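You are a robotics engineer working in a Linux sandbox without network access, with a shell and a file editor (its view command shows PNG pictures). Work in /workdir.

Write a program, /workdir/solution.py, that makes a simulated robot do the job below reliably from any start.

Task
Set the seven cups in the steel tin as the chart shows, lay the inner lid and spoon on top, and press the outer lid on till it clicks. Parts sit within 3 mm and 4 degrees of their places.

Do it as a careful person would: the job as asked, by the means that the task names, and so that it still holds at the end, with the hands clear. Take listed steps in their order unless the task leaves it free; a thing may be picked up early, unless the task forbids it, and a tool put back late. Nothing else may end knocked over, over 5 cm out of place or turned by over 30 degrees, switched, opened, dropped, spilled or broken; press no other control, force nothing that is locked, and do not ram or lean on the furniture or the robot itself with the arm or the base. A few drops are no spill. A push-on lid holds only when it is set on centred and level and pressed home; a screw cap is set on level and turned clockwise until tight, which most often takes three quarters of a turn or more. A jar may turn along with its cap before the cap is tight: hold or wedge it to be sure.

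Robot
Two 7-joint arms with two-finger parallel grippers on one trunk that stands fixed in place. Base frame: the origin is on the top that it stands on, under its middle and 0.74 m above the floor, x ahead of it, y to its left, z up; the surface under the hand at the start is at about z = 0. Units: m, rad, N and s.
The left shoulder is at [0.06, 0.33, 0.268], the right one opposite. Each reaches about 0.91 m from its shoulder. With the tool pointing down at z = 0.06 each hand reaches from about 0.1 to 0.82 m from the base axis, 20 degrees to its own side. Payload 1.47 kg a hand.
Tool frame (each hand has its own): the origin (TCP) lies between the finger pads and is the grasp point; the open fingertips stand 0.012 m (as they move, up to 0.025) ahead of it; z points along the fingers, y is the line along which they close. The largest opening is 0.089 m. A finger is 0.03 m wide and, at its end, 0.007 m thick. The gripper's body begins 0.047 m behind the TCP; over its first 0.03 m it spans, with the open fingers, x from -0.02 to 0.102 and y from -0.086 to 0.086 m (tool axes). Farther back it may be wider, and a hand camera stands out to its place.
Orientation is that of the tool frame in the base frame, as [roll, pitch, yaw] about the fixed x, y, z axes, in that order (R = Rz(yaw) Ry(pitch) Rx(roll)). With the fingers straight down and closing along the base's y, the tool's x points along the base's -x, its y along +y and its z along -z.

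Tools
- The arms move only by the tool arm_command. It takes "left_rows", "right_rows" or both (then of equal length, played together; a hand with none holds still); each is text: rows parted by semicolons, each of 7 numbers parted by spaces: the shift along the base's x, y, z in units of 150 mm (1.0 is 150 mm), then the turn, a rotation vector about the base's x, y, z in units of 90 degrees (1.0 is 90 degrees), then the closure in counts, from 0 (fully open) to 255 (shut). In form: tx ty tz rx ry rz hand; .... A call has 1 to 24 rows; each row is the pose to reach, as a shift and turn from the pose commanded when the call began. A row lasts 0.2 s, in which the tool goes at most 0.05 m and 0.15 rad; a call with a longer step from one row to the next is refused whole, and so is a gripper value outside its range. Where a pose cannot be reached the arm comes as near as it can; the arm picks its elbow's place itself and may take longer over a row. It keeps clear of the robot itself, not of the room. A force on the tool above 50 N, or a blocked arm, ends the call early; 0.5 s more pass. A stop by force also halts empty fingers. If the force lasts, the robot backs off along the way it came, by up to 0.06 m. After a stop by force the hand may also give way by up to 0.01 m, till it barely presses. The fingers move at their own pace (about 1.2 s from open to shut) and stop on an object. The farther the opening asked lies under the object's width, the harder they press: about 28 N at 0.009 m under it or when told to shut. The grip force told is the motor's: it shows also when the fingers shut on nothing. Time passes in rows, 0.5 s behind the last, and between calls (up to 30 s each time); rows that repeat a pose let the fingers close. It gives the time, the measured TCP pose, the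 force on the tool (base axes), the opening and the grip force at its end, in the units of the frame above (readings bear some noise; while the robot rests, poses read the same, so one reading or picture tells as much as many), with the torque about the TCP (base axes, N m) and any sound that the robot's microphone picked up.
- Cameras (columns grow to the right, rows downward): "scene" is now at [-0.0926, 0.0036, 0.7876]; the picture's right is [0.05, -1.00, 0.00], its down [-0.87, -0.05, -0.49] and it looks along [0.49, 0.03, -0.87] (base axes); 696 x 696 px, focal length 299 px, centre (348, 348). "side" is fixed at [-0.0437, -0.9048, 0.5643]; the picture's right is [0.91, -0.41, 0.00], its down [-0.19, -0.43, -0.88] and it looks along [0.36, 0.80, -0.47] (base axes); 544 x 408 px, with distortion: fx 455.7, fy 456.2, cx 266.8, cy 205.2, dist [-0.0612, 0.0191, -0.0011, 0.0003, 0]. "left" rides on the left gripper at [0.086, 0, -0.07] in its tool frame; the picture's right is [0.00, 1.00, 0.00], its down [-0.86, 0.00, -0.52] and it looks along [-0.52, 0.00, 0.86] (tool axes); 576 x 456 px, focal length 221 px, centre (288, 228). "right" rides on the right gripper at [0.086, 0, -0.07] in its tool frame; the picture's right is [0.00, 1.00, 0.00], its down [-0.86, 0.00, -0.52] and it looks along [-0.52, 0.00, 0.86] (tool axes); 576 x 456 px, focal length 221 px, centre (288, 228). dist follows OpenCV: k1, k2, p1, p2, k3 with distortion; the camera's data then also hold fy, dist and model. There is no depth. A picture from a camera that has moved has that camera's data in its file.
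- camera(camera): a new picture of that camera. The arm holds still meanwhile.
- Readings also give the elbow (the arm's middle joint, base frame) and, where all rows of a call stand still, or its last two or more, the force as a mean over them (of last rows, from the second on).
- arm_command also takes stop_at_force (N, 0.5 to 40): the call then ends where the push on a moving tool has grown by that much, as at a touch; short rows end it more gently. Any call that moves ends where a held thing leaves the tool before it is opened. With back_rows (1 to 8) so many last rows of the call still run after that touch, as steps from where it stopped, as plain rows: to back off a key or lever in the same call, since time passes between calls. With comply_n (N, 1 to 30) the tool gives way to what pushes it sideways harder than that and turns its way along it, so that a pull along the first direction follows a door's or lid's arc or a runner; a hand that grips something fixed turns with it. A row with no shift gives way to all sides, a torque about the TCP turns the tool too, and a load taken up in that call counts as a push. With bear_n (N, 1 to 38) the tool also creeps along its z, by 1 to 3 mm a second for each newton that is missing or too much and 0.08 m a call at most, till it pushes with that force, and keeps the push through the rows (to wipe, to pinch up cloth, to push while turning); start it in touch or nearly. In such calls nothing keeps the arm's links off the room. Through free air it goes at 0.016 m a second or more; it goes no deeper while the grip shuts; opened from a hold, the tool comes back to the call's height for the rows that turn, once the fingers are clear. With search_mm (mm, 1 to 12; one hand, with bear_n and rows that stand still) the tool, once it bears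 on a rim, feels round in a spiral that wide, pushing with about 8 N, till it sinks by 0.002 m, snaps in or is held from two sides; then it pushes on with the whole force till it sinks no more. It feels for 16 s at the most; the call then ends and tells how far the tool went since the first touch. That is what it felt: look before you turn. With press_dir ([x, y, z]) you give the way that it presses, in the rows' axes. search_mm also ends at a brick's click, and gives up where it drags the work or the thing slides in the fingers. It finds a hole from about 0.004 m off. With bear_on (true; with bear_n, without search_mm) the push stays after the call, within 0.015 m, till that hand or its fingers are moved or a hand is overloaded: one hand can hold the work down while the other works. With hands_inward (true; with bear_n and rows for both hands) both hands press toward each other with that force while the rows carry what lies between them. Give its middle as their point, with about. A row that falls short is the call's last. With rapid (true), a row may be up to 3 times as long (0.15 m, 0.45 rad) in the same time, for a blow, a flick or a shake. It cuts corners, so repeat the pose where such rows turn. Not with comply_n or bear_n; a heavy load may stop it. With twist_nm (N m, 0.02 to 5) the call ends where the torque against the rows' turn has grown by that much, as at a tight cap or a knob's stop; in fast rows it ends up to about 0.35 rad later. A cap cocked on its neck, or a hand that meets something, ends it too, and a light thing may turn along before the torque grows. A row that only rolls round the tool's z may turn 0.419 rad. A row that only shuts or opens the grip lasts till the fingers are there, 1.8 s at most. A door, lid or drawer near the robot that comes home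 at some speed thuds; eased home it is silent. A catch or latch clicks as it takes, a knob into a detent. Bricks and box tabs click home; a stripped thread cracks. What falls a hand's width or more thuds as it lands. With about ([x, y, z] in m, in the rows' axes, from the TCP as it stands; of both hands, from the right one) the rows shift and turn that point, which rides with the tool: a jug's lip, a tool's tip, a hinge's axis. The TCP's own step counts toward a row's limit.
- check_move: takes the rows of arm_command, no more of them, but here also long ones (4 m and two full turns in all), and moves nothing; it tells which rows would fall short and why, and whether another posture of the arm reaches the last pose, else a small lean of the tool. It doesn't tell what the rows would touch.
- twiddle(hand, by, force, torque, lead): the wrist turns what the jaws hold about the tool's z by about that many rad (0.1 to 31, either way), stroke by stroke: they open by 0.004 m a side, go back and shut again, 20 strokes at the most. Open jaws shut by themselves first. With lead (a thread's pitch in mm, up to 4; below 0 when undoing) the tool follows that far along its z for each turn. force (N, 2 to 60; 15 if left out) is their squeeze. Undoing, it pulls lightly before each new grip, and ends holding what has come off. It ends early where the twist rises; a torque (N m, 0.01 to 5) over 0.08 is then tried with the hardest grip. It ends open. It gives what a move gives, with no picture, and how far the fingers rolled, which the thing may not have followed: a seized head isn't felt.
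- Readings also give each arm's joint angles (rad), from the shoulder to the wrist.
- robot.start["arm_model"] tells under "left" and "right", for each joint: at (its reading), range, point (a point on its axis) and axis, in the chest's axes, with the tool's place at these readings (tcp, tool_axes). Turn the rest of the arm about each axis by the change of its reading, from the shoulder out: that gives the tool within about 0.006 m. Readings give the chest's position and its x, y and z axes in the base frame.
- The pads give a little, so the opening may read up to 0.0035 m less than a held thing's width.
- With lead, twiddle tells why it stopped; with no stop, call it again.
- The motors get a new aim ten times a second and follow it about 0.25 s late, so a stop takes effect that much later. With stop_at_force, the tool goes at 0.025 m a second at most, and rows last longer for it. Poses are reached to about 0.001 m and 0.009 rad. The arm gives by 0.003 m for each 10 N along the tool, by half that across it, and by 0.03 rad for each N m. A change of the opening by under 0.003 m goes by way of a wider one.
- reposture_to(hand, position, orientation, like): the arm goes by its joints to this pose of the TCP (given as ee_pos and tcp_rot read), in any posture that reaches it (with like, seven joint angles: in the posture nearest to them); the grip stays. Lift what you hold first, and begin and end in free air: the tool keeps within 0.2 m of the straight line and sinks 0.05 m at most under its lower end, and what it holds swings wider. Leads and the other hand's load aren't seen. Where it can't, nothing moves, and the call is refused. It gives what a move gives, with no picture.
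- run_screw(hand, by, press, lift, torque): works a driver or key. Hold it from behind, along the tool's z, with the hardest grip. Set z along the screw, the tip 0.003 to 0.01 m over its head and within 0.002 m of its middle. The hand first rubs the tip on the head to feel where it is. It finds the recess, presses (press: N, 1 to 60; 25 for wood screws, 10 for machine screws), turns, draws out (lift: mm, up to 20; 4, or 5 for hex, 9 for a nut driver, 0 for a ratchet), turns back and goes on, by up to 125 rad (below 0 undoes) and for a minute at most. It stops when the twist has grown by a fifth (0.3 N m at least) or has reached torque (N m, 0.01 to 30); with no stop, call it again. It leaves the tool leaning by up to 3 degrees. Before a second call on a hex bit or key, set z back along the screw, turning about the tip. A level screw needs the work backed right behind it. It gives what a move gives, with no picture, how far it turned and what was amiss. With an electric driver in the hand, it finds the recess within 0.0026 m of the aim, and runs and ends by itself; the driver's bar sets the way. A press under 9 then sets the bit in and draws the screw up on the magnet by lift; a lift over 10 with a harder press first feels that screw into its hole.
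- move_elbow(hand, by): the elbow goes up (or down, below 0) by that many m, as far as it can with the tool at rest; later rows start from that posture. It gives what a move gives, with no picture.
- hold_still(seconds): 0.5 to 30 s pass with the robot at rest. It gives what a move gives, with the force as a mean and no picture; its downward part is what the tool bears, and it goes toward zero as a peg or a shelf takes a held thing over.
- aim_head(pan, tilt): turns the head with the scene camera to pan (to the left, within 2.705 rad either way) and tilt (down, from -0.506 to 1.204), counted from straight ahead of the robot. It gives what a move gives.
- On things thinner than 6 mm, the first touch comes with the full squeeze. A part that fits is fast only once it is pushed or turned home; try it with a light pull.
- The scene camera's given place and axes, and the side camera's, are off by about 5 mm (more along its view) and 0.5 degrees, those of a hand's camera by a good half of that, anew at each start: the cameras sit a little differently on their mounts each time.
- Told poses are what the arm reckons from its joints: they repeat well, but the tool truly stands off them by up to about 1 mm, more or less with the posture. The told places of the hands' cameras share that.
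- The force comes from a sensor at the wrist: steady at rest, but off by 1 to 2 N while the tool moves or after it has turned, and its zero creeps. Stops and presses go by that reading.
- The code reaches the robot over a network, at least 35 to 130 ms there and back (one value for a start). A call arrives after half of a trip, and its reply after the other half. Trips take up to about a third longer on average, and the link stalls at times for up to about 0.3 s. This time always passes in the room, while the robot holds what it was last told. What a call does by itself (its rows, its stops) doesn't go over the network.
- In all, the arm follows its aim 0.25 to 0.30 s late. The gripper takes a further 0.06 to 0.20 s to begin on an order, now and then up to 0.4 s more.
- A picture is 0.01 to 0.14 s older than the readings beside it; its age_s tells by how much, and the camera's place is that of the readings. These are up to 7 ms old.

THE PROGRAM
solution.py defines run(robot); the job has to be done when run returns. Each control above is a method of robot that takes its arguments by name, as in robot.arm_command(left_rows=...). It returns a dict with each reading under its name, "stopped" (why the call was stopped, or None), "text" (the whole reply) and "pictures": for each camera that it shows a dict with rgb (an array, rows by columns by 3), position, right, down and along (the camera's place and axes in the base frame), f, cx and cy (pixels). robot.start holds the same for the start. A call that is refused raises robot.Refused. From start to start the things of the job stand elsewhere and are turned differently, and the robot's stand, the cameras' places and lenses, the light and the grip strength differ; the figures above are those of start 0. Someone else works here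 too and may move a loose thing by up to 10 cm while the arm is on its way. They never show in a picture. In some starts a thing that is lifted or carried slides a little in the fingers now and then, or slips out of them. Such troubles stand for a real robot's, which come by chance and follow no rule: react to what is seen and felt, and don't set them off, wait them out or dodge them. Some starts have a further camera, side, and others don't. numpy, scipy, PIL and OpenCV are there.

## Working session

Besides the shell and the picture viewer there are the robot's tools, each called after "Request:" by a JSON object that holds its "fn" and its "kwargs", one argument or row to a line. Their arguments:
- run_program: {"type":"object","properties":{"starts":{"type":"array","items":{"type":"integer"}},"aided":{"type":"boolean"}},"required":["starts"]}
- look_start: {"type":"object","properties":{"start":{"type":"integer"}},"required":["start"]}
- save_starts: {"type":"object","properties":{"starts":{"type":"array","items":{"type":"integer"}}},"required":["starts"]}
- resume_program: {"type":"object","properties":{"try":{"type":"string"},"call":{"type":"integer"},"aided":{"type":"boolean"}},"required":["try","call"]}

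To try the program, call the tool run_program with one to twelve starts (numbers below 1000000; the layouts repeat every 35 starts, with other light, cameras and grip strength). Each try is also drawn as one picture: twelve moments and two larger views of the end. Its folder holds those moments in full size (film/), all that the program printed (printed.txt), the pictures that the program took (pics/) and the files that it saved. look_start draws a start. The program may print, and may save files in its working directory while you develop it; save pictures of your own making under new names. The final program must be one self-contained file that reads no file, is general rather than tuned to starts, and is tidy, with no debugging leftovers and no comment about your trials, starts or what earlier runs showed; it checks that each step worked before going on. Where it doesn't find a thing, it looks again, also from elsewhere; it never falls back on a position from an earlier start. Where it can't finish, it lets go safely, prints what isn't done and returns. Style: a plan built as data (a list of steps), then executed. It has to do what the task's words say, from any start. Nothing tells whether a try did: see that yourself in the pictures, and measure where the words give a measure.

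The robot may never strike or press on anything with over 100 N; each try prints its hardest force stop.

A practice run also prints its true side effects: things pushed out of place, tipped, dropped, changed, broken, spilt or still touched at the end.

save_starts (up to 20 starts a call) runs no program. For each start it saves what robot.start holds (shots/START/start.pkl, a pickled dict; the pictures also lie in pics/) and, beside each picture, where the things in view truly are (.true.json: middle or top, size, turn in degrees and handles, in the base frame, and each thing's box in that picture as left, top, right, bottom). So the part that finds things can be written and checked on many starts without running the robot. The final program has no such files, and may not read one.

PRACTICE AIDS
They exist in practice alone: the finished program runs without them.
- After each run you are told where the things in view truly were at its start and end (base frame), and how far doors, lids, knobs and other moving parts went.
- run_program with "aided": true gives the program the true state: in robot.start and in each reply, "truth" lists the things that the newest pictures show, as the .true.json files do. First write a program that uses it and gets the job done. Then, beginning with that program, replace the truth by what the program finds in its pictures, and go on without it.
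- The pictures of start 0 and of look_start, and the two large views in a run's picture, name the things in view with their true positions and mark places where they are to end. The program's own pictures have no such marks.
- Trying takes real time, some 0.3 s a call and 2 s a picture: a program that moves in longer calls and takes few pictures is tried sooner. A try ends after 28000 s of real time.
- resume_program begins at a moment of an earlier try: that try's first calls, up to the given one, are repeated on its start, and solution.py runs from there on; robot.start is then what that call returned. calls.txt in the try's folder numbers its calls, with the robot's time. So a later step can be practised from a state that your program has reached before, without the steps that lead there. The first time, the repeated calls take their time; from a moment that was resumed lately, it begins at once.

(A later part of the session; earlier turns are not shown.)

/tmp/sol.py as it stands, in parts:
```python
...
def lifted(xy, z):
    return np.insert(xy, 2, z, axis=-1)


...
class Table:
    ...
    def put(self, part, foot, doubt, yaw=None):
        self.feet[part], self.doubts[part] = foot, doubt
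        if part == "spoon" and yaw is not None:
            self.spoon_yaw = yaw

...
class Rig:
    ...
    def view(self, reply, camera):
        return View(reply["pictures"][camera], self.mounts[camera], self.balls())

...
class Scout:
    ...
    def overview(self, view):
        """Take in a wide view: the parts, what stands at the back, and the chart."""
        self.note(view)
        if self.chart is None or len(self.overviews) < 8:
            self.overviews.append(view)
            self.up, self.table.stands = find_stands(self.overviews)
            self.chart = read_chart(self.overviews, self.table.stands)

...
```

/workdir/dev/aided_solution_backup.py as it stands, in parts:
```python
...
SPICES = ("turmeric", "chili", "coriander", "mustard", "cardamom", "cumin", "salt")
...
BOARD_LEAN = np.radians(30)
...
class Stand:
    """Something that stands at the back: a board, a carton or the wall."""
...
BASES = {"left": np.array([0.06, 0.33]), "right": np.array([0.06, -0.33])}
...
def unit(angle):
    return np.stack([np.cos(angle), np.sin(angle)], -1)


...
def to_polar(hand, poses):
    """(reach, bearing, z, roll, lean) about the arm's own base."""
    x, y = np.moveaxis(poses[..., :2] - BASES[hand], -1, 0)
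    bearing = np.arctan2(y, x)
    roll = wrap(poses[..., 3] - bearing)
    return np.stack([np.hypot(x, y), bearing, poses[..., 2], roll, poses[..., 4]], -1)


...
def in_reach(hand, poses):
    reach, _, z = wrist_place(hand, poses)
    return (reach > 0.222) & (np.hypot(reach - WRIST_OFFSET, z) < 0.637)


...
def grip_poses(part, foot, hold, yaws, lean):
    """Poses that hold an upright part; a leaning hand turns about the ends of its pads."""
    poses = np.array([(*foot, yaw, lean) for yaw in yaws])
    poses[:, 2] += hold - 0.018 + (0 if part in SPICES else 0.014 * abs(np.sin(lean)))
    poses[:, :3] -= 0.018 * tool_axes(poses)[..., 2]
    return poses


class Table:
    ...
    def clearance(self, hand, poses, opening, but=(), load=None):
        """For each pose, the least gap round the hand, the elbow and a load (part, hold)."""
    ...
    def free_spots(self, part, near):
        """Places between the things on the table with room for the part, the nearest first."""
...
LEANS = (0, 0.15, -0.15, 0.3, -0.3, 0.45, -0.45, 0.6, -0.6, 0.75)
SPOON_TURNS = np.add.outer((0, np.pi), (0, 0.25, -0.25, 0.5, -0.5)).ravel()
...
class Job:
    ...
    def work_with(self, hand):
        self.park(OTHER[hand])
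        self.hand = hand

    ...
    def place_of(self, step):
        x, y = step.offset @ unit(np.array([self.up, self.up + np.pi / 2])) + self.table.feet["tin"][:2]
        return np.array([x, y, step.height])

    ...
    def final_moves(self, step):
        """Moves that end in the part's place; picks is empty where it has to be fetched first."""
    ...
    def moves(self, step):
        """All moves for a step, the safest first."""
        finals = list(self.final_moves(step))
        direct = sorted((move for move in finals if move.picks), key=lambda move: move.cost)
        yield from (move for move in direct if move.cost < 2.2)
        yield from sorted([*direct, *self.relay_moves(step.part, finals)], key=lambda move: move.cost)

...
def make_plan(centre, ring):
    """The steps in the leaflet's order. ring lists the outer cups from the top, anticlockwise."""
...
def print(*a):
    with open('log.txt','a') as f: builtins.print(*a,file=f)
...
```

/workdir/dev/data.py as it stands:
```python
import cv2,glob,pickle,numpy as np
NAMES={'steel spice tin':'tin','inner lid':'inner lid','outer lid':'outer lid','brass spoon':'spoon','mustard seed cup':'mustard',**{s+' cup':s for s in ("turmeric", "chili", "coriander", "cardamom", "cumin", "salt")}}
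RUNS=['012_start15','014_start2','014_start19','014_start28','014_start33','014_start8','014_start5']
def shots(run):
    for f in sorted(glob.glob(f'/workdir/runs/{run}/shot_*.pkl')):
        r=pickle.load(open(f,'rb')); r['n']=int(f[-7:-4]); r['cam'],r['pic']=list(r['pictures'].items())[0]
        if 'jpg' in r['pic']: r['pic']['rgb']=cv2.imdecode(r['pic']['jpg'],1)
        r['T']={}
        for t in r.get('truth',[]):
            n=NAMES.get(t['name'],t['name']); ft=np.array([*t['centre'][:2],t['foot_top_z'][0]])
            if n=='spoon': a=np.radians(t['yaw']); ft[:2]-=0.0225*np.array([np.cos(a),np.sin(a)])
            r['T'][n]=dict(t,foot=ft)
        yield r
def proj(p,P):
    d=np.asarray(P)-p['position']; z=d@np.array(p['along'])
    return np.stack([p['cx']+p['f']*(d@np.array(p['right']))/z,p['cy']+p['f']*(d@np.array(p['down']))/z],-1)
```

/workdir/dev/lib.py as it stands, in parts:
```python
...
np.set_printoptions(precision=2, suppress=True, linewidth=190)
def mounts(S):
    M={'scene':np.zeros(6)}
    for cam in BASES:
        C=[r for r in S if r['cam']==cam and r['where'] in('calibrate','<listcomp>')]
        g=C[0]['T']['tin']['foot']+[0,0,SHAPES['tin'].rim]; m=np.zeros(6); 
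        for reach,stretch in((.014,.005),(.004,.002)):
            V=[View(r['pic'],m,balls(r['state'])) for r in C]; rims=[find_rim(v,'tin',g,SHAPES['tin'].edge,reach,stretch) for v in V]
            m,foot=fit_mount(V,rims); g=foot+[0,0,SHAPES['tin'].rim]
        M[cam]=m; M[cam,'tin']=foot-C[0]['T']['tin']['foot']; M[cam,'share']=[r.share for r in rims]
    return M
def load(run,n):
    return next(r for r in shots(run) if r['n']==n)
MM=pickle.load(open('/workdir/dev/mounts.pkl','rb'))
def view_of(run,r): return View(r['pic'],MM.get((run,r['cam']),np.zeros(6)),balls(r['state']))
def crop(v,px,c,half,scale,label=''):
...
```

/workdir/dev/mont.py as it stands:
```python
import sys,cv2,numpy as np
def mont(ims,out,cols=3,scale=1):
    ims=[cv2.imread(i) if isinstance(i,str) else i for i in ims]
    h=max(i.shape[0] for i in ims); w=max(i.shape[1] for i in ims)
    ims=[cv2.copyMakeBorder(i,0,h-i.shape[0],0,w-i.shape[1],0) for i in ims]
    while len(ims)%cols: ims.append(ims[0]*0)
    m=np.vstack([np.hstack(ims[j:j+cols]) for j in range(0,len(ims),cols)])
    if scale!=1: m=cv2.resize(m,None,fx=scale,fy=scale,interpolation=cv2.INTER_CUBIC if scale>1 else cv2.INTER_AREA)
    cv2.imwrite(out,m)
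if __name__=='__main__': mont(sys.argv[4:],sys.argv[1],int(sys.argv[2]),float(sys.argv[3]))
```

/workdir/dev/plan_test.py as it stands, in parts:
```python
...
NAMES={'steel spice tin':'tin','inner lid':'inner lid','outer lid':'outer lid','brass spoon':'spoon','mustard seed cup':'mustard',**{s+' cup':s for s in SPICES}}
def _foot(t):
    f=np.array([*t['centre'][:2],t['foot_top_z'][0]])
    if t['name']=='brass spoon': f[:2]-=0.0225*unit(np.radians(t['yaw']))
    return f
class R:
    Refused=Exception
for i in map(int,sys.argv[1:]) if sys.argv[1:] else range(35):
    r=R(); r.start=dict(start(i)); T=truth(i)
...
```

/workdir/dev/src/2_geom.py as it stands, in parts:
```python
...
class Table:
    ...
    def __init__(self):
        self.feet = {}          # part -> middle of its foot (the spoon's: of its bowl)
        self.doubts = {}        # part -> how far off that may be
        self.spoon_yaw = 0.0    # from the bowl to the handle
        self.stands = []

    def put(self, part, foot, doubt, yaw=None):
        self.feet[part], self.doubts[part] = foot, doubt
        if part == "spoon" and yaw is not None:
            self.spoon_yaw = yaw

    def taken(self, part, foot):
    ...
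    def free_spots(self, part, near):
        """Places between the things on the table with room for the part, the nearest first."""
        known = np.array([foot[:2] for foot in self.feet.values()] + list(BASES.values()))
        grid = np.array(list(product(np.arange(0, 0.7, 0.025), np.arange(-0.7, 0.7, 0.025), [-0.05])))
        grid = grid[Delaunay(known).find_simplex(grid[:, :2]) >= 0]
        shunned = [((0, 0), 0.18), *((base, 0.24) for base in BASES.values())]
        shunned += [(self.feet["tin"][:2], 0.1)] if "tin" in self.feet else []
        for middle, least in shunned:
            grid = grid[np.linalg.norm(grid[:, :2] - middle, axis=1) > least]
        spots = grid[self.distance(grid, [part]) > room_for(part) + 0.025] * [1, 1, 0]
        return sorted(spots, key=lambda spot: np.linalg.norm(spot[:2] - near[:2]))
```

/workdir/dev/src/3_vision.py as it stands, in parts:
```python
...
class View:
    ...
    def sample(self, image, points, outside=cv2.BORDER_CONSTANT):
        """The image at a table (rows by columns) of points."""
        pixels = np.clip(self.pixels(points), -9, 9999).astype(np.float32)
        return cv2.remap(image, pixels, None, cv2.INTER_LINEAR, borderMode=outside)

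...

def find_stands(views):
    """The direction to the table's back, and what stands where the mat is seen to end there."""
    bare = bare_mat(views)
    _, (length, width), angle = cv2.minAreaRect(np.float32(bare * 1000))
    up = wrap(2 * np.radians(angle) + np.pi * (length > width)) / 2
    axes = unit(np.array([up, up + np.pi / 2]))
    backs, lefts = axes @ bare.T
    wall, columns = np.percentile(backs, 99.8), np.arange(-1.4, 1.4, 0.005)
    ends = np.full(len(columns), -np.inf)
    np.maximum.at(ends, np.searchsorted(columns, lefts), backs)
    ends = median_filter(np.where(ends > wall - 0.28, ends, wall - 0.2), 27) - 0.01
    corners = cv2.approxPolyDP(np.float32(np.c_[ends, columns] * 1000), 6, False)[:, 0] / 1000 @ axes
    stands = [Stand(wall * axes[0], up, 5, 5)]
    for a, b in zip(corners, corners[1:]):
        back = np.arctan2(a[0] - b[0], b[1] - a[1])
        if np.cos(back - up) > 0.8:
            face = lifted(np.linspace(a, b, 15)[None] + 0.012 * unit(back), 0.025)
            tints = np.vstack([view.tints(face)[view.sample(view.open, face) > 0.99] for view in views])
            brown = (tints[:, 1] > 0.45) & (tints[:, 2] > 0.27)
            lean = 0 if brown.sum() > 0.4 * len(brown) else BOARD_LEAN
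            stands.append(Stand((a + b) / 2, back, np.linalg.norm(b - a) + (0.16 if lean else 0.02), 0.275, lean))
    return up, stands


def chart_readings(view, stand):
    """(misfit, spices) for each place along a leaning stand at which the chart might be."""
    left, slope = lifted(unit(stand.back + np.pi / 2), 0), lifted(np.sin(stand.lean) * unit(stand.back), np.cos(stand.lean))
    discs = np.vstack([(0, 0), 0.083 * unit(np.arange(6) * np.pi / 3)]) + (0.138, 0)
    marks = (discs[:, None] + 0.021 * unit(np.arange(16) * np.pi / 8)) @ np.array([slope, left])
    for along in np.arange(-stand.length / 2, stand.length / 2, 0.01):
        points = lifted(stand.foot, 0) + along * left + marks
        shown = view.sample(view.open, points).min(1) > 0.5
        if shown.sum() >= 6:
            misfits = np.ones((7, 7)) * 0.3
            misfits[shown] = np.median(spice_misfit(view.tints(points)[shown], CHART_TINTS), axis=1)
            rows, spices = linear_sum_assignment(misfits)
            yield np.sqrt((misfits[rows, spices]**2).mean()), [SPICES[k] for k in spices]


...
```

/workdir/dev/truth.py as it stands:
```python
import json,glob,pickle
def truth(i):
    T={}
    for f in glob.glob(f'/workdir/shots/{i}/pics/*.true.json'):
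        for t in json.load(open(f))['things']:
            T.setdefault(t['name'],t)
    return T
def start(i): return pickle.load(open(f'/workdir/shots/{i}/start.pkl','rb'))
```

```bash
cd /workdir/dev; cat > p31.py <<'EOF'
exec(open('plan_test.py').read().split('for i in map')[0])
i=int(sys.argv[1]) 
r=R(); r.start=dict(start(i)); T=truth(i)
j=Job(r)
j.overviews=[j.rig.view(r.start,c) for c in BASES]
j.overview(j.rig.view(r.start,'scene'))
for t in T.values():
    n=NAMES.get(t['name'])
    if n: j.table.put(n,_foot(t),0.001,np.radians(t['yaw']))
    print(t['name'],np.round(t['centre'],3),t['yaw'],t.get('size'))
for s in j.table.stands: print(s)
for hand in BASES:
  for lean in LEANS:
    ps=grip_poses('spoon',j.table.feet['spoon'],.028,np.r_[j.table.spoon_yaw+SPOON_TURNS,j.table.spoon_yaw+np.pi+SPOON_TURNS],lean)
    print(hand,lean,j.table.clearance(hand,ps,.045,['spoon']+list(SPICES))*1000,in_reach(hand,ps)*1,np.round(to_polar(hand,ps)[:,3],1))
EOF
./py p31.py 31
```

```text
steel spice tin [ 0.24 -0.09  0.03] -91.0 [0.185, 0.185, 0.063]
turmeric cup [ 0.37 -0.39  0.02] 71.0 [0.057, 0.057, 0.036]
chili cup [ 0.37 -0.57  0.02] -151.0 [0.057, 0.057, 0.036]
coriander cup [ 0.07 -0.18  0.02] -159.0 [0.057, 0.057, 0.036]
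mustard seed cup [ 0.23 -0.25  0.02] 0.0 [0.057, 0.057, 0.036]
cardamom cup [ 0.27 -0.37  0.02] -97.0 [0.057, 0.057, 0.036]
cumin cup [ 0.33 -0.24  0.02] -118.0 [0.057, 0.057, 0.036]
salt cup [ 0.18 -0.46  0.02] -12.0 [0.057, 0.057, 0.036]
inner lid [0.26 0.37 0.01] 95.0 [0.175, 0.175, 0.019]
brass spoon [0.41 0.29 0.01] -175.0 [0.072, 0.027, 0.013]
outer lid [0.26 0.14 0.02] -88.0 [0.194, 0.194, 0.035]
leaflet [0.54 0.04 0.13] -96.0 [0.42, 0.193, 0.265]
spice chart [ 0.56 -0.37  0.13] -91.0 [0.27, 0.193, 0.265]
orange panel [ 0.23 -1.03  0.06] -90.0 [0.054, 0.004, 0.115]
Stand(foot=array([0.68, 0.  ]), back=np.float64(0.005665661958196955), length=5, height=5, lean=0.0)
Stand(foot=array([ 0.47, -1.06]), back=np.float64(0.005665661958196869), length=np.float64(0.8299999570846559), height=0.275, lean=np.float64(0.5235987755982988))
Stand(foot=array([ 0.67, -0.59]), back=np.float64(0.0014730963097544729), length=np.float64(0.4100022270195164), height=0.275, lean=np.float64(0.5235987755982988))
Stand(foot=array([ 0.46, -0.37]), back=np.float64(0.002509180968002843), length=np.float64(0.3350008837196787), height=0.275, lean=np.float64(0.5235987755982988))
Stand(foot=array([ 0.67, -0.24]), back=np.float64(0.005665661958197593), length=np.float64(0.22499999761581418), height=0.275, lean=np.float64(0.5235987755982988))
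Stand(foot=array([0.43, 0.05]), back=np.float64(-0.07820605470149497), length=np.float64(0.5714463005647444), height=0.275, lean=np.float64(0.5235987755982988))
Stand(foot=array([0.49, 0.37]), back=np.float64(0.01596304733860093), length=np.float64(0.20500981116115516), height=0.275, lean=0)
Stand(foot=array([0.48, 0.48]), back=np.float64(0.20356388078282406), length=np.float64(0.05569672611352061), height=0.275, lean=0)
Stand(foot=array([0.46, 0.95]), back=np.float64(0.005665661958196882), length=np.float64(1.0549999809265136), height=0.275, lean=np.float64(0.5235987755982988))
left 0 [-16.53 -14.34 -15.93  -9.5  -12.57 -59.41 -54.94 -37.73 -45.03 -28.27] [1 1 1 1 1 1 1 1 1 1] [-3.  -2.7  3.1 -2.5  2.8  0.2  0.4 -0.1  0.7 -0.3]
left 0.15 [  1.56   1.76   1.92  -1.86   3.18 -61.61 -67.85 -50.53 -56.48 -45.79] [1 1 1 1 1 1 1 1 1 1] [-3.  -2.7  3.1 -2.5  2.8  0.2  0.4 -0.1  0.7 -0.3]
left -0.15 [-37.1  -35.23 -36.59 -31.08 -33.71 -43.77 -40.06 -40.52 -31.85 -22.36] [1 1 1 1 1 1 1 1 1 1] [-3.  -2.7  3.1 -2.5  2.8  0.2  0.4 -0.1  0.7 -0.3]
left 0.3 [  8.72   3.98  10.44   0.3    5.41 -69.39 -78.52 -69.39 -65.94 -62.32] [1 1 1 1 1 1 1 1 1 1] [-3.  -2.7  3.1 -2.5  2.8  0.2  0.4 -0.1  0.7 -0.3]
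left -0.3 [-69.39 -69.39 -69.39 -62.78 -53.39 -26.42 -23.56 -25.64 -17.22 -21.24] [1 1 1 1 1 1 1 1 1 1] [-3.  -2.7  3.1 -2.5  2.8  0.2  0.4 -0.1  0.7 -0.3]
left 0.45 [ 11.07   6.28  12.8    2.52   7.73 -81.6  -86.69 -76.6  -81.6  -77.49] [1 1 1 1 1 1 1 1 1 1] [-3.  -2.7  3.1 -2.5  2.8  0.2  0.4 -0.1  0.7 -0.3]
left -0.45 [-81.6  -81.6  -65.14 -81.6  -46.55  -7.76  -5.8   -7.22  -1.47  -4.22] [1 1 1 1 1 1 1 1 1 1] [-3.  -2.7  3.1 -2.5  2.8  0.2  0.4 -0.1  0.7 -0.3]
left 0.6 [ 13.47   8.62  15.21   4.75  10.1  -95.46 -99.16 -77.09 -99.16 -90.97] [1 1 1 1 1 1 1 1 1 1] [-3.  -2.7  3.1 -2.4  2.8  0.2  0.4 -0.1  0.7 -0.3]
left -0.6 [-95.46 -99.16 -63.88 -99.16 -55.88  11.81   8.62  12.09   4.75  10.1 ] [1 1 1 1 1 1 1 1 1 1] [-3.  -2.7  3.1 -2.5  2.8  0.2  0.4 -0.1  0.7 -0.3]
left 0.75 [  -1.06    5.95   -1.06   -8.06   -1.06  -97.61 -121.68  -85.61 -121.68 -102.45] [0 1 0 1 0 1 1 1 1 1] [-3.  -2.7  3.1 -2.4  2.8  0.2  0.4 -0.1  0.7 -0.3]
right 0 [-16.53 -14.34 -15.93  -9.5  -12.57 -59.41 -54.94 -37.73 -45.03 -28.27] [0 0 0 0 0 0 0 0 0 0] [ 2.2  2.4  1.9  2.7  1.7 -0.9 -0.7 -1.2 -0.4 -1.4]
right 0.15 [  1.56   1.76   1.92  -1.86   3.18 -61.61 -67.85 -50.53 -56.48 -45.79] [1 1 0 1 0 0 0 0 0 0] [ 2.2  2.4  1.9  2.7  1.7 -0.9 -0.7 -1.2 -0.4 -1.4]
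right -0.15 [-37.1  -35.23 -36.59 -31.08 -33.71 -43.77 -40.06 -40.52 -31.85 -22.36] [0 0 0 0 0 1 1 0 1 0] [ 2.2  2.4  1.9  2.7  1.7 -0.9 -0.7 -1.2 -0.4 -1.5]
right 0.3 [  8.72   3.98  10.44   0.3    5.41 -69.39 -78.52 -69.39 -65.94 -62.32] [1 1 1 1 0 0 0 0 0 0] [ 2.2  2.4  1.9  2.7  1.7 -0.9 -0.7 -1.2 -0.4 -1.4]
right -0.3 [-69.39 -69.39 -69.39 -62.78 -53.39 -26.42 -23.56 -25.64 -17.22 -21.24] [0 0 0 0 0 1 1 1 1 0] [ 2.2  2.4  2.   2.7  1.7 -1.  -0.7 -1.2 -0.4 -1.5]
right 0.45 [ 11.07   6.28  12.8    2.52   7.73 -81.6  -86.69 -76.6  -81.6  -77.49] [1 1 1 1 0 0 0 0 0 0] [ 2.2  2.4  1.9  2.7  1.7 -0.9 -0.7 -1.2 -0.4 -1.4]
right -0.45 [-81.6  -81.6  -65.14 -81.6  -46.55  -7.76  -5.8   -7.22  -1.47  -4.22] [0 0 0 0 0 1 1 1 1 0] [ 2.2  2.5  2.   2.7  1.7 -1.  -0.7 -1.2 -0.5 -1.5]
right 0.6 [ 13.47   8.62  15.21   4.75  10.1  -95.46 -99.16 -77.09 -99.16 -90.97] [1 1 1 1 0 0 0 0 0 0] [ 2.2  2.4  1.9  2.7  1.7 -0.9 -0.7 -1.2 -0.4 -1.4]
right -0.6 [-95.46 -99.16 -63.88 -99.16 -55.88  11.81   8.62  12.09   4.75  10.1 ] [0 0 0 0 0 1 1 1 1 0] [ 2.2  2.5  2.   2.7  1.7 -1.  -0.7 -1.2 -0.5 -1.5]
right 0.75 [  -1.06    5.95   -1.06   -8.06   -1.06  -97.61 -121.68  -85.61 -121.68 -102.45] [1 1 1 1 0 0 0 0 0 0] [ 2.2  2.4  1.9  2.7  1.7 -0.9 -0.7 -1.2 -0.4 -1.4]
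```

View /workdir/shots/31/pics/000_scene.png

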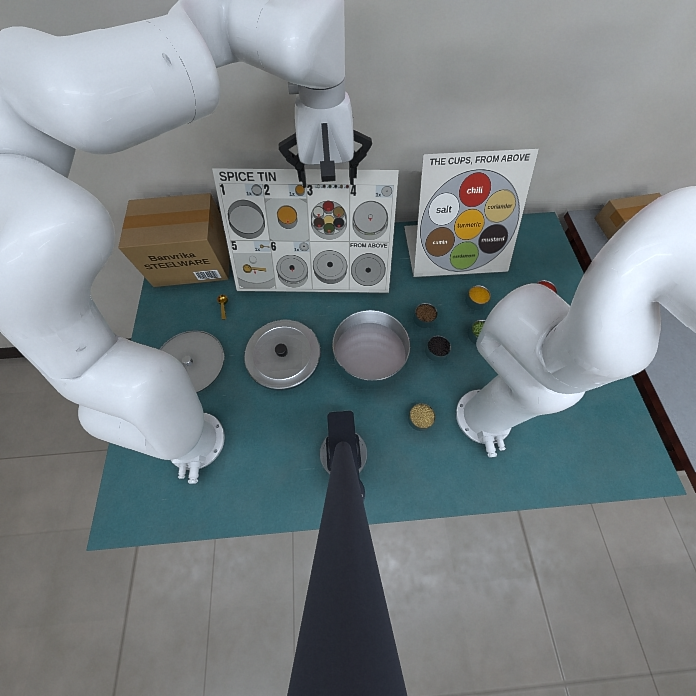

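```bash
cd /workdir/dev; python3 - <<'EOF'
p='src/3_vision.py'; s=open(p).read()
old=s[s.index("    stands = [Stand(wall * axes[0], up, 5, 5)]"):s.index("def chart_readings")]
new='''    edges = [(a, b) for a, b in zip(corners, corners[1:]) if (b - a) @ axes[1] > 0.8 * np.linalg.norm(b - a)]
    return up, [Stand(wall * axes[0], up, 5, 5), *(stand_on(a, b, views, bare) for a, b in edges)]


'''
s=s.replace(old,new)
s=s.replace('''def find_stands(views):''','''def stand_on(a, b, views, bare):
    """The upright carton or the leaning board whose front edge shows from a to b."""
    back, half = np.arctan2(a[0] - b[0], b[1] - a[1]), np.linalg.norm(b - a) / 2
    face = lifted(np.linspace(a, b, 15)[None] + 0.012 * unit(back), 0.025)
    tints = np.vstack([view.tints(face)[view.sample(view.open, face) > 0.99] for view in views])
    if ((tints[:, 1] > 0.45) & (tints[:, 2] > 0.27)).sum() > 0.4 * len(tints):
        return Stand((a + b) / 2, back, 2 * half + 0.02, 0.275)
    # Mat shows behind a board's ends, so the edge may go on till there is mat right behind it.
    axes = unit(np.array([back, back + np.pi / 2]))
    behind, beside = axes @ (bare - (a + b) / 2).T
    beside = beside[np.abs(behind - 0.025) < 0.005]
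    left, right = (max(side[side > 0].min(initial=half + 0.06), half) + 0.02 for side in (beside, -beside))
    return Stand((a + b) / 2 + (left - right) / 2 * axes[1], back, left + right, 0.275, BOARD_LEAN)


def find_stands(views):''')
open(p,'w').write(s)
EOF
cat >> p31.py <<'EOF'
j.work_with=lambda h: setattr(j,'hand',h); j.reachable=lambda h,holds: not j.work_with(h)
P=make_plan(list(SPICES))
for st in P[:8]: j.table.feet[st.part]=j.place_of(st); j.packed.append(st.part)
F=list(j.final_moves(P[8])); print(len(F),[(f.hand,len(f.picks)) for f in F])
print(len(j.table.free_spots('spoon',j.table.feet['spoon'])))
for m in islice(j.moves(P[8]),8): print(m.hand,m.cost,m.picks[0][1],m.spot)
EOF
./py p31.py 31 | grep -v "^right\|^left -"; cat v11.py
```

```text
steel spice tin [ 0.24 -0.09  0.03] -91.0 [0.185, 0.185, 0.063]
turmeric cup [ 0.37 -0.39  0.02] 71.0 [0.057, 0.057, 0.036]
chili cup [ 0.37 -0.57  0.02] -151.0 [0.057, 0.057, 0.036]
coriander cup [ 0.07 -0.18  0.02] -159.0 [0.057, 0.057, 0.036]
mustard seed cup [ 0.23 -0.25  0.02] 0.0 [0.057, 0.057, 0.036]
cardamom cup [ 0.27 -0.37  0.02] -97.0 [0.057, 0.057, 0.036]
cumin cup [ 0.33 -0.24  0.02] -118.0 [0.057, 0.057, 0.036]
salt cup [ 0.18 -0.46  0.02] -12.0 [0.057, 0.057, 0.036]
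inner lid [0.26 0.37 0.01] 95.0 [0.175, 0.175, 0.019]
brass spoon [0.41 0.29 0.01] -175.0 [0.072, 0.027, 0.013]
outer lid [0.26 0.14 0.02] -88.0 [0.194, 0.194, 0.035]
leaflet [0.54 0.04 0.13] -96.0 [0.42, 0.193, 0.265]
spice chart [ 0.56 -0.37  0.13] -91.0 [0.27, 0.193, 0.265]
orange panel [ 0.23 -1.03  0.06] -90.0 [0.054, 0.004, 0.115]
Stand(foot=array([0.68, 0.  ]), back=np.float64(0.005665661958196955), length=5, height=5, lean=0.0)
Stand(foot=array([ 0.47, -1.09]), back=np.float64(0.005665661958196869), length=np.float64(0.7721787964538718), height=0.275, lean=np.float64(0.5235987755982988))
Stand(foot=array([ 0.67, -0.59]), back=np.float64(0.0014730963097544729), length=np.float64(0.41000222701951633), height=0.275, lean=np.float64(0.5235987755982988))
Stand(foot=array([ 0.46, -0.37]), back=np.float64(0.002509180968002843), length=np.float64(0.3099866041502324), height=0.275, lean=np.float64(0.5235987755982988))
Stand(foot=array([ 0.67, -0.24]), back=np.float64(0.005665661958197593), length=np.float64(0.2249999976158142), height=0.275, lean=np.float64(0.5235987755982988))
Stand(foot=array([0.43, 0.06]), back=np.float64(-0.07820605470149497), length=np.float64(0.4737171551988125), height=0.275, lean=np.float64(0.5235987755982988))
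Stand(foot=array([0.49, 0.37]), back=np.float64(0.01596304733860093), length=np.float64(0.20500981116115516), height=0.275, lean=0.0)
Stand(foot=array([0.48, 0.48]), back=np.float64(0.20356388078282406), length=np.float64(0.05569672611352061), height=0.275, lean=0.0)
Stand(foot=array([0.46, 0.98]), back=np.float64(0.005665661958196882), length=np.float64(1.0002557970607822), height=0.275, lean=np.float64(0.5235987755982988))
left 0 [-16.53 -14.34 -15.93  -9.5  -12.57 -59.41 -54.94 -37.73 -45.03 -28.27] [1 1 1 1 1 1 1 1 1 1] [-3.  -2.7  3.1 -2.5  2.8  0.2  0.4 -0.1  0.7 -0.3]
left 0.15 [  1.56   1.76   1.92  -1.86   3.93 -61.61 -67.85 -36.59 -56.48 -45.79] [1 1 1 1 1 1 1 1 1 1] [-3.  -2.7  3.1 -2.5  2.8  0.2  0.4 -0.1  0.7 -0.3]
left 0.3 [  8.72   3.98  14.24   0.3   20.03 -69.39 -78.52 -69.39 -65.94 -58.54] [1 1 1 1 1 1 1 1 1 1] [-3.  -2.7  3.1 -2.5  2.8  0.2  0.4 -0.1  0.7 -0.3]
left 0.45 [ 11.07   6.28  16.6    2.52  20.27 -81.6  -86.69 -65.14 -81.6  -61.37] [1 1 1 1 1 1 1 1 1 1] [-3.  -2.7  3.1 -2.5  2.8  0.2  0.4 -0.1  0.7 -0.3]
left 0.6 [ 13.47   8.62  17.24   4.75  17.24 -95.46 -99.16 -63.88 -99.16 -63.27] [1 1 1 1 1 1 1 1 1 1] [-3.  -2.7  3.1 -2.4  2.8  0.2  0.4 -0.1  0.7 -0.3]
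left 0.75 [  -1.06    5.95   -1.06   -8.06   -1.06  -97.61 -121.68  -73.04 -121.68  -77.71] [0 1 0 1 0 1 1 1 1 1] [-3.  -2.7  3.1 -2.4  2.8  0.2  0.4 -0.1  0.7 -0.3]
21 [('left', 0), ('left', 0), ('left', 0), ('left', 0), ('left', 0), ('left', 0), ('left', 0), ('left', 0), ('left', 0), ('left', 0), ('left', 0), ('left', 0), ('left', 0), ('left', 0), ('left', 0), ('right', 0), ('right', 0), ('right', 0), ('right', 0), ('right', 0), ('right', 0)]
0
from lib import *
import truth as TR, sys
def sets():
    for run in RUNS:
        S=[r for r in shots(run) if r['n']<6]; s=int(run.split('start')[1])
        yield run,s,[View(r['pic'],np.zeros(6),balls(r['state'])) for r in S]
    for s in range(35):
        st=TR.start(s); yield 'start',s,[View(st['pictures'][c],np.zeros(6),balls(st)) for c in('scene','left','right')]
ims=[]; TT=[]
for run,s,V in sets():
    T=TR.truth(s); up,stands=find_stands(V); tab=Table(); tab.stands=stands; msg=''
    im=np.zeros((*TABLE.shape[:2],3),'u1'); px=lambda xy:tuple(int(round(q)) for q in((xy-TABLE[0,0])/GRID)[::-1])
    ij=((bare_mat(V)-TABLE[0,0])/GRID).round().astype(int); im[ij[:,0],ij[:,1]]=(90,90,40)
    for k in('spice chart','leaflet','steelware carton'):
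        if k in T:
            t=T[k]; back=np.radians(t['yaw']+90); foot=np.array(t['centre'][:2])-unit(back)*t['size'][1]/2; e=unit(back+np.pi/2)*t['size'][0]/2
            cv2.line(im,px(foot-e),px(foot+e),(255,255,255),2)
            z=.15; P=lifted(foot+np.linspace(-1,1,15)[:,None]*e+(0 if 'cart' in k else z*.577)*unit(back),z); d=tab.distance(P)*1000; msg+=f' {k[:4]} {np.median(d):.0f}/{(d>15).sum()}'
            if k=='spice chart':
                left,slope=lifted(unit(back+np.pi/2),0),lifted(.5*unit(back),.866); discs=np.vstack([(0,0),0.083*unit(np.arange(6)*np.pi/3)])+(0.138,0)
                pts=lifted(foot,0)+(discs[:,None]+0.021*unit(np.arange(16)*np.pi/8))@np.array([slope,left])
                for v in V:
                    if v.sample(v.open,pts).min()>.5: TT.append(np.median(v.tints(pts),axis=1))
    if run=='012_start15': print([(st.foot.round(2).tolist(),round(float(st.length),2)) for st in stands],T['leaflet'])
    for st in stands: e=unit(st.back+np.pi/2)*st.length/2; cv2.line(im,px(st.foot-e),px(st.foot+e),(0,255,0) if st.lean else (0,0,255),2)
    im=cv2.resize(im[::-1,::-1],None,fx=.36,fy=.36,interpolation=cv2.INTER_AREA); cv2.putText(im,f'{run[:3]} {s}',(3,180),0,.5,(0,255,255),1); ims.append(im)
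    R=sorted(r for v,st in product(V,stands) if st.lean for r in chart_readings(v,st)); ok=['turmeric','chili','salt','cumin','cardamom','mustard','coriander']
    print(run[:3],s,round(np.degrees(up),1),len(stands),msg,'| right',next((round(m,2) for m,r in R if r==ok),None),'wrong',next((round(m,2) for m,r in R if r!=ok),None))
mont(ims,'../view/a.png',7); print(len(TT),np.median(TT,0),np.std(TT,0))
```

```bash
cd /workdir/dev; python3 - <<'EOF'
p='src/2_geom.py'; s=open(p).read()
s=s.replace('''        self.stands = []

    def put(self, part, foot, doubt, yaw=None):
        self.feet[part], self.doubts[part] = foot, doubt
''','''        self.stands = []
        self.used = list(BASES.values())    # all places at which something has stood

    def put(self, part, foot, doubt, yaw=None):
        self.feet[part], self.doubts[part] = foot, doubt
        self.used.append(foot[:2])
''')
s=s.replace('''        known = np.array([foot[:2] for foot in self.feet.values()] + list(BASES.values()))
''','').replace("Delaunay(known)","Delaunay(self.used)")
open(p,'w').write(s)
EOF
./py plan_test.py 31 8 12 34 28 2 0; ./py v11.py | head -20;  cat src/*.py debug.py > ../solution.py
```

```text
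31 seen8 C  turm:r chil:r cumi:r must:r+0.15> must:r salt:r+0.30> salt:r card:r+0.15> card:r cori:r+0.30> cori:r inne:r-0.15> inne:r spoo:l-0.60> spoo:l oute:l 3.6s
 8 seen8 -  turm:r chil:r+0.30> chil:r must:r cumi:r cori:r card:r+0.45> card:r salt:l inne:l spoo:l-0.30(9)> spoo:l oute:l 2.3s
12 seen10 C  turm:r chil:r cumi:r must:r salt:r card:r+0.30> card:r cori:r inne:l spoo:l(6) oute:r 3.8s
34 seen6 C  turm:r chil:r cumi:r must:r salt:r+0.30> salt:r card:r+0.30> card:r cori:r inne:l spoo:l-0.45> spoo:l oute:l 2.5s
28 seen8 C  turm:l chil:r cumi:r+0.15> cumi:r must:r+0.30> must:l salt:r card:r> card:l cori:r> cori:l inne:l spoo:l-0.30(9)> spoo:l oute:l 5.5s
 2 seen8 C  turm:r chil:r+0.15> chil:r cumi:r must:r+0.15 salt:r card:r cori:r+0.45> cori:r inne:l spoo:l(9)> spoo:l oute:l 3.9s
 0 seen9 C  turm:r chil:r cumi:r must:r salt:r+0.45(4)> salt:r card:l cori:r inne:l spoo:l oute:r 3.5s
[([0.67, 0.0], 5.0), ([0.46, -1.01], 0.93), ([0.65, -0.54], 0.21), ([0.64, -0.42], 0.14), ([0.46, -0.23], 0.32), ([0.65, -0.1], 0.16), ([0.67, 0.02], 0.28), ([0.43, 0.22], 0.44), ([0.48, 0.55], 0.28), ([0.46, 1.07], 0.82)] {'name': 'leaflet', 'centre': [0.542, 0.207, 0.133], 'size': [0.42, 0.193, 0.265], 'yaw': -91.0, 'tilt': 0, 'foot_top_z': [0.0, 0.265], 'box': [-14, 110, 125, 323]}
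012 15 0.2 10  spic -6/0 leaf -9/0 stee -15/0 | right 0.05 wrong 0.46
014 2 0.0 8  leaf -8/0 | right 0.06 wrong 0.43
014 19 -44.2 11  spic -5/0 leaf -3/0 | right 0.05 wrong 0.37
014 28 0.0 11  leaf -10/0 | right 0.04 wrong 0.42
014 33 0.0 7  spic -5/0 leaf -5/0 | right 0.03 wrong 0.49
014 8 -0.3 9  spic -8/0 leaf -8/0 | right 0.16 wrong 0.49
014 5 -0.3 6  spic 1/0 leaf 3/0 | right 0.04 wrong 0.44
sta 0 0.2 11  spic -5/0 leaf -10/0 | right 0.05 wrong 0.46
sta 1 0.0 11  spic -6/0 leaf -9/0 | right 0.12 wrong 0.44
sta 2 0.0 8  leaf -8/0 | right 0.07 wrong 0.42
sta 3 0.0 11  spic -10/0 leaf -8/0 stee -14/0 | right 0.04 wrong 0.31
sta 4 -0.2 7  spic -6/0 leaf -8/0 stee -12/0 | right None wrong 0.49
sta 5 0.0 9  spic 1/0 leaf 3/0 | right 0.06 wrong 0.5
sta 6 0.2 9  leaf -7/0 stee -12/0 | right 0.08 wrong 0.5
sta 7 0.0 8  spic -7/0 leaf -6/0 | right 0.05 wrong 0.42
sta 8 0.0 10  spic -9/0 leaf -9/0 | right 0.45 wrong 0.51
sta 9 0.0 8  spic -8/0 leaf -7/0 stee -11/0 | right None wrong 0.38
sta 10 0.0 8  spic -9/0 leaf -10/0 | right 0.12 wrong 0.48
sta 11 -0.1 9  spic -4/0 leaf -3/0 stee -7/0 | right 0.12 wrong 0.56
```

Request:
{"fn": "run_program", "kwargs": {
  "starts": [31],
  "aided": true
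}}

```text
start 31: the program ran to its end; ended at 793 s after 654 calls; force stops 0; side effects: none; picture: runs/016_start31/film.png
truly, at the start (base frame, m): steel spice tin middle [0.241, -0.085, 0.032], turned -91.0 degrees; turmeric cup middle [0.372, -0.389, 0.018], turned 71.0 degrees; chili cup middle [0.373, -0.568, 0.018], turned -151.0 degrees; coriander cup middle [0.066, -0.182, 0.018], turned -159.0 degrees; mustard seed cup middle [0.233, -0.253, 0.018], turned 0.0 degrees; cardamom cup middle [0.268, -0.371, 0.018], turned -97.0 degrees; cumin cup middle [0.33, -0.239, 0.018], turned -118.0 degrees; salt cup middle [0.177, -0.464, 0.018], turned -12.0 degrees; inner lid middle [0.257, 0.37, 0.01], turned 95.0 degrees; brass spoon middle [0.411, 0.295, 0.007], turned -175.0 degrees; outer lid middle [0.259, 0.135, 0.018], turned -88.0 degrees; leaflet middle [0.536, 0.043, 0.133], turned -96.0 degrees; spice chart middle [0.56, -0.371, 0.133], turned -91.0 degrees; orange panel middle [0.23, -1.029, 0.064], turned -90.0 degrees
truly, at the end (base frame, m): steel spice tin middle [0.241, -0.085, 0.032], turned -91.0 degrees; turmeric cup middle [0.241, -0.085, 0.022], turned 172.0 degrees; chili cup middle [0.301, -0.085, 0.022], turned -114.0 degrees; coriander cup middle [0.271, -0.137, 0.022], turned -129.0 degrees; mustard seed cup middle [0.212, -0.136, 0.022], turned 15.0 degrees; cardamom cup middle [0.182, -0.085, 0.022], turned -90.0 degrees; cumin cup middle [0.212, -0.032, 0.022], turned 10.0 degrees; salt cup middle [0.271, -0.033, 0.022], turned 107.0 degrees; inner lid middle [0.241, -0.085, 0.05], turned -3.0 degrees; brass spoon middle [0.411, 0.295, 0.007], turned -175.0 degrees; outer lid middle [0.259, 0.135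, 0.018], turned -88.0 degrees
```

```bash
cd /workdir/runs/016_start31; cat log.txt
```

```text
54 #10 mount [ 4.5  0.2  1.   6.6 -0.  -0.7] 0.22 [1.0, 0.97, 1.06, 1.01]
54 #10 mount [ 4.5  0.3  1.   6.9  0.1 -0.6] 0.23 [1.01, 0.98, 1.06, 1.03]
91 #14 mount [ 0.3 -1.4 -3.5  9.5  1.1  0.8] 0.24 [1.04, 1.05, 1.05, 0.95]
91 #14 mount [ 0.3 -1.3 -3.5  9.9  1.   0.8] 0.24 [1.04, 1.04, 1.06, 0.95]
106 #17 survey ['turmeric', 'chili', 'salt', 'cumin', 'cardamom', 'mustard', 'coriander'] 0.3 {'spoon': 6, 'cumin': 5, 'coriander': 2, 'mustard': 3, 'tin': 0, 'outer lid': 6, 'inner lid': 3, 'turmeric': 1, 'chili': 2, 'cardamom': 2, 'salt': 1} set()
106 #17 move turmeric right cost 0.6 lean 0.0 
109 #18   measure turmeric share 0.92 err [-0.5 -0.7  0. ]
113 #19 MOVED turmeric [ 372. -389.    0.] [ 410. -451.    0.] 0
113 #19   measure turmeric share 0.09 err None
113 #19 turmeric: the turmeric does not show where it should
118 #21 move turmeric right cost 0.8 lean 0.0 
121 #22   measure turmeric share 0.8 err [ 0.2 -1.   0. ]
125 #23   measure turmeric share 0.89 err [-0.2 -0.3  0. ]
132 #24   held turmeric share 1.45 change [0.5 0.1 0. ]  err (array([-0.1,  0. ,  0. ]), 0)
139 #25   held turmeric share 1.39 change [-0.7 -0.5  0.1]  err (array([ 0.3, -0. ,  0.2]), 0)
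139 #25   measure tin share 0.89 err [-0.1 -0.4  0. ]
144 #26   held turmeric share 1.45 change [-0.3  0.5  0. ]  err (array([-0.4, -1.1,  0.2]), 0)
144 #26   measure tin share 0.95 err [-0.4 -1.1  0. ]
148 #26   touch at 0.3 stopped in row 16 (right hand): the force on the t
153 #27   measure tin share 1.0 err [-0.1 -0.5  0. ]
153 #27   measure turmeric share 0.8 err [ 0.1 -0.3 -0. ]
153 #27 result turmeric OK [0.2 0.2] true [0. 0.]
153 #27 move chili right cost 3.4 lean 0.0 
159 #28   measure chili share 0.94 err [-0.4 -0.7  0. ]
163 #29   measure chili share 0.94 err [-0.4 -0.2  0. ]
169 #30   held chili share 1.48 change [ 0.2 -0.   0. ]  err (array([-0.3, -0.4,  0. ]), 0)
177 #31   held chili share 1.49 change [-1.6  0.4 -0. ]  err (array([-0.5, -0.6,  0.1]), 0)
177 #31   measure tin share 1.05 err [-0.5 -0.9  0. ]
181 #32   held chili share 1.45 change [ 0.5 -0.2  0.5]  err (array([-0.9, -0.4, -0.3]), 0)
181 #32   measure tin share 1.38 err [-0.7 -0.7  0. ]
186 #32   touch at -0.4 stopped in row 17 (right hand): the force on the t
191 #33   measure tin share 1.0 err [-0.1 -0.6  0. ]
191 #33   measure chili share 0.69 err [ 0.4 -0.1 -0. ]
191 #33 result chili OK [1.  0.2] true [ 0.5 -0.4]
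191 #33 move cumin right cost 3.3 lean 0.0 
194 #34   measure cumin share 0.95 err [-0.2 -0.5  0. ]
198 #35   measure cumin share 0.91 err [-0.5 -0.3  0. ]
204 #36   held cumin share 1.45 change [-0.4  0.   0. ]  err (array([ 0.1, -0.8,  0. ]), 0)
213 #37   held cumin share 1.4 change [ 0.3 -0.4  0. ]  err (array([-0. , -0.1,  0.1]), 0)
213 #37   measure tin share 1.05 err [0.1 0.3 0. ]
217 #38   held cumin share 1.4 change [-0.4 -0.  -0. ]  err (array([ 0.4, -0.4,  0.2]), 0)
217 #38   measure tin share 1.45 err [ 0.2 -0.2  0. ]
222 #38   touch at 0.1 stopped in row 16 (right hand): the force on the t
227 #39   measure tin share 0.98 err [-0.3  0.2  0. ]
227 #39   measure cumin share 0.62 err [-0.7  0.8 -0. ]
227 #39 result cumin OK [-0.4  1.2] true [0.1 0.7]
227 #39 move mustard right cost 4.9 lean 0.15 RELAY
231 #40   measure mustard share 0.96 err [0.1 0.2 0. ]
235 #41   measure mustard share 0.98 err [-0.1 -0.4  0. ]
241 #42   held mustard share 1.44 change [-0.4  0.2  0.1]  err (array([-0.6, -0.5,  0. ]), 0)
252 #42   touch at 6.9 stopped in row 19 (right hand): the force on the t
257 #43 move mustard right cost 3.2 lean 0.0 
260 #44   measure mustard share 0.91 err [-0.3 -0.6  0. ]
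264 #45   measure mustard share 0.91 err [-0.6 -0.4  0. ]
270 #46   held mustard share 1.5 change [-0.   0.1 -0. ]  err (array([-0.6, -0.2,  0. ]), 0)
277 #47   held mustard share 1.49 change [-0.5 -0.   0. ]  err (array([-0.2, -1. ,  0.7]), 0)
277 #47   measure tin share 0.74 err [-0.4 -0.6  0. ]
281 #48   held mustard share 1.46 change [-0.  -0.5 -0. ]  err (array([ 0. , -1. ,  0.1]), 0)
281 #48   measure tin share 0.76 err [-0.8 -0.4  0. ]
286 #48   touch at 0.2 stopped in row 16 (right hand): the force on the t
291 #49   measure tin share 1.0 err [-0.5 -0.4  0. ]
291 #49   measure mustard share 0.85 err [ 0.3 -0.3 -0. ]
291 #49 result mustard OK [0.2 0.8] true [-0.6  0.7]
291 #49 move salt right cost 4.1 lean 0.3 RELAY
296 #50   measure salt share 0.8 err [-0.9  0.2  0. ]
300 #51   measure salt share 0.69 err [ 0.1 -0.3  0. ]
314 #51   touch at 7.6 stopped in row 19 (right hand): the force on the t
319 #52 MOVED salt [ 177. -464.    0.] [ 249. -500.    0.] 0
319 #52 move salt right cost 2.3 lean 0.0 
322 #53   measure salt share 0.89 err [-0.  -0.1  0. ]
326 #54   measure salt share 0.8 err [-0.7  0.2  0. ]
332 #55   held salt share 1.13 change [0.4 0.1 0. ]  err (array([-0.4, -0. ,  0. ]), 0)
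340 #56   held salt share 1.26 change [-0.2  0.1 -0.6]  err (array([ 0. , -0.6,  0.5]), 0)
340 #56   measure tin share 1.0 err [ 0.4 -0.5  0. ]
344 #57   held salt share 1.17 change [-0.4 -0.4 -0. ]  err (array([-0.4, -0.6,  0.7]), 0)
344 #57   measure tin share 1.26 err [ 0.1 -0.7  0. ]
348 #57   touch at 8.9 stopped in row 13 (right hand): the force on the t
353 #58   measure tin share 0.95 err [ 0.3 -0.3  0. ]
353 #58   measure salt share 0.51 err [-1.4 -1.6 -0. ]
353 #58 result salt OK [-1.1 -0.9] true [0.6 0.3]
353 #58 move cardamom right cost 3.8 lean 0.15 RELAY
358 #59   measure cardamom share 0.98 err [-0.4 -0.8  0. ]
362 #60   measure cardamom share 1.0 err [-0.6 -0.7  0. ]
368 #61   held cardamom share 1.47 change [-0.   0.2  0. ]  err (array([-0.7, -0. ,  0. ]), 0)
377 #61   touch at 7.3 stopped in row 19 (right hand): the force on the t
382 #62 move cardamom right cost 2.3 lean 0.0 
385 #63   measure cardamom share 0.95 err [ 0.5 -0.5  0. ]
389 #64   measure cardamom share 0.98 err [ 0.2 -0.3  0. ]
394 #65   held cardamom share 1.28 change [ 0.1 -0.1  0. ]  err (array([ 0.4, -0.3,  0. ]), 0)
401 #66   held cardamom share 1.23 change [-0.1  0.3  0. ]  err (array([ 0.4, -0.6,  1. ]), 1)
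401 #66   measure tin share 0.85 err [-0.4  0.1  0. ]
405 #67   held cardamom share 1.29 change [-0.1 -0.1 -0. ]  err (array([-0.3, -0.5,  0.5]), 0)
405 #67   measure tin share 0.88 err [-0.4  0.1  0. ]
410 #67   touch at 7.8 stopped in row 14 (right hand): the force on the t
414 #68   measure tin share 1.0 err [-0.4  0.1  0. ]
414 #68   measure cardamom share 0.72 err [ 0.5 -0.3 -0. ]
414 #68 result cardamom OK [ 1.3 -0.1] true [0.5 0.4]
414 #68 move coriander right cost 4.1 lean 0.3 RELAY
419 #69   measure coriander share 0.88 err [-0.3  0.   0. ]
423 #70   measure coriander share 0.94 err [-0.2 -0.6  0. ]
440 #70   touch at 6.7 stopped in row 19 (right hand): the force on the t
445 #71 MOVED coriander [  66. -182.    0.] [ 300. -349.    0.] 0
445 #71 move coriander right cost 2.3 lean 0.0 
449 #72   measure coriander share 0.89 err [ 0.2 -1.2  0. ]
453 #73   measure coriander share 0.89 err [ 0.1 -1.2  0. ]
458 #74   held coriander share 1.28 change [ 0.   0.5 -0. ]  err (array([ 0. , -0.6,  0. ]), 0)
466 #75   held coriander share 1.14 change [-0.  -0.7  0. ]  err (array([ 0.6, -0.7, -0.2]), 0)
466 #75   measure tin share 0.87 err [-0.2 -0.7  0. ]
471 #76   held coriander share 1.19 change [-0.1 -0.  -0. ]  err (array([ 0. , -1. , -0.2]), 0)
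471 #76   measure tin share 0.84 err [-0.1 -0.9  0. ]
475 #76   touch at 8.5 stopped in row 13 (right hand): the force on the t
480 #77   measure tin share 1.01 err [-0.5 -0.6  0. ]
480 #77   measure coriander share 0.89 err [-0.1 -1.1 -0. ]
480 #77 result coriander OK [ 0.3 -1.2] true [-0.1 -0.7]
480 #77 move inner lid right cost 3.2 lean -0.15 RELAY
486 #78   measure inner lid share 1.0 err [ 0.6 -0.5  0. ]
486 #78 inner lid: the inner lid needs another grip where it stands
490 #80 move inner lid right cost 3.3 lean -0.15 RELAY
493 #81   measure inner lid share 1.03 err [ 0.7 -0.8  0. ]
498 #82   measure inner lid share 1.02 err [ 0.8 -1.   0. ]
502 #83   held inner lid share 1.03 change [-0.1 -0.4 -0. ]  err (array([ 0.6, -0.2,  0. ]), 0)
520 #83   touch at 7.1 stopped in row 19 (right hand): the force on the t
525 #84 move inner lid right cost 1.0 lean 0.0 
531 #85   measure tin share 0.98 err [-0.1 -0.7  0. ]
536 #86   measure inner lid share 1.0 err [-0.1 -0.2  0. ]
540 #87   measure inner lid share 1.02 err [-0.3 -0.1  0. ]
545 #88   held inner lid share 1.02 change [-0.1  0.8 -0. ]  err (array([-0.8, -0.7,  0. ]), 0)
552 #89   held inner lid share 0.97 change [-0.4 -0.4 -0. ]  err (array([-0.1, -0.4,  1.1]), 0)
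556 #90   held inner lid share 1.0 change [-0.2 -0.2 -0. ]  err (array([-0.6, -1. ,  0.3]), 0)
559 #90   touch at -0.1 stopped in row 11 (right hand): the force on the t
564 #91   measure tin share 0.99 err [-0.2 -0.6  0. ]
564 #91   measure inner lid share 0.35 err None
564 #91 inner lid: the inner lid does not show where it should
569 #94   measure inner lid share 0.33 err None
573 #95   measure inner lid share 0.3 err None
592 #96   measure inner lid share 0.28 err None
596 #97   measure inner lid share 0.34 err None
793 #141 Not done: inner lid, spoon, outer lid
793 #141 real 941
```

```bash
cd /workdir/dev; python3 - <<'EOF'
s=open('lib.py').read()
a=s.index('def mounts(S)'); b=s.index('def load(')
s=s[:a]+s[b:]
s=s.replace("MM.get((run,r['cam']),np.zeros(6))","r['mount'] if 'mount' in r else MM.get((run,r['cam']),np.zeros(6))")
s=s.replace('''def load(run,n):
    return next(r for r in shots(run) if r['n']==n)''','''def load(run,n):
    return next(shots(run,[n]))''')
open('lib.py','w').write(s)
s=open('data.py').read()
s=s.replace("def shots(run):","def shots(run,ns=None):").replace("        r=pickle.load(open(f,'rb'));","        if ns is not None and int(f[-7:-4]) not in ns: continue\n        r=pickle.load(open(f,'rb'));")
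open('data.py','w').write(s)
EOF
cat > show.py <<'EOF'
from lib import *
import sys
run=sys.argv[1]; ns=list(map(int,sys.argv[2:])); ims=[]
for r in shots(run,ns):
    im=r['pic']['rgb'][...,::-1].copy(); im=cv2.resize(im,(576,456)) if r['cam']=='scene' and len(ns)>1 else im
    cv2.putText(im,f"{r['n']} {r['cam']} {r['where']}",(5,18),0,.6,(0,255,255),2); ims.append(im)
mont(ims,'../view/a.png',min(len(ims),3 if len(ims)>4 else 2))
EOF
./py show.py 016_start31 91 94 95 96
```

```text
(no output)
```

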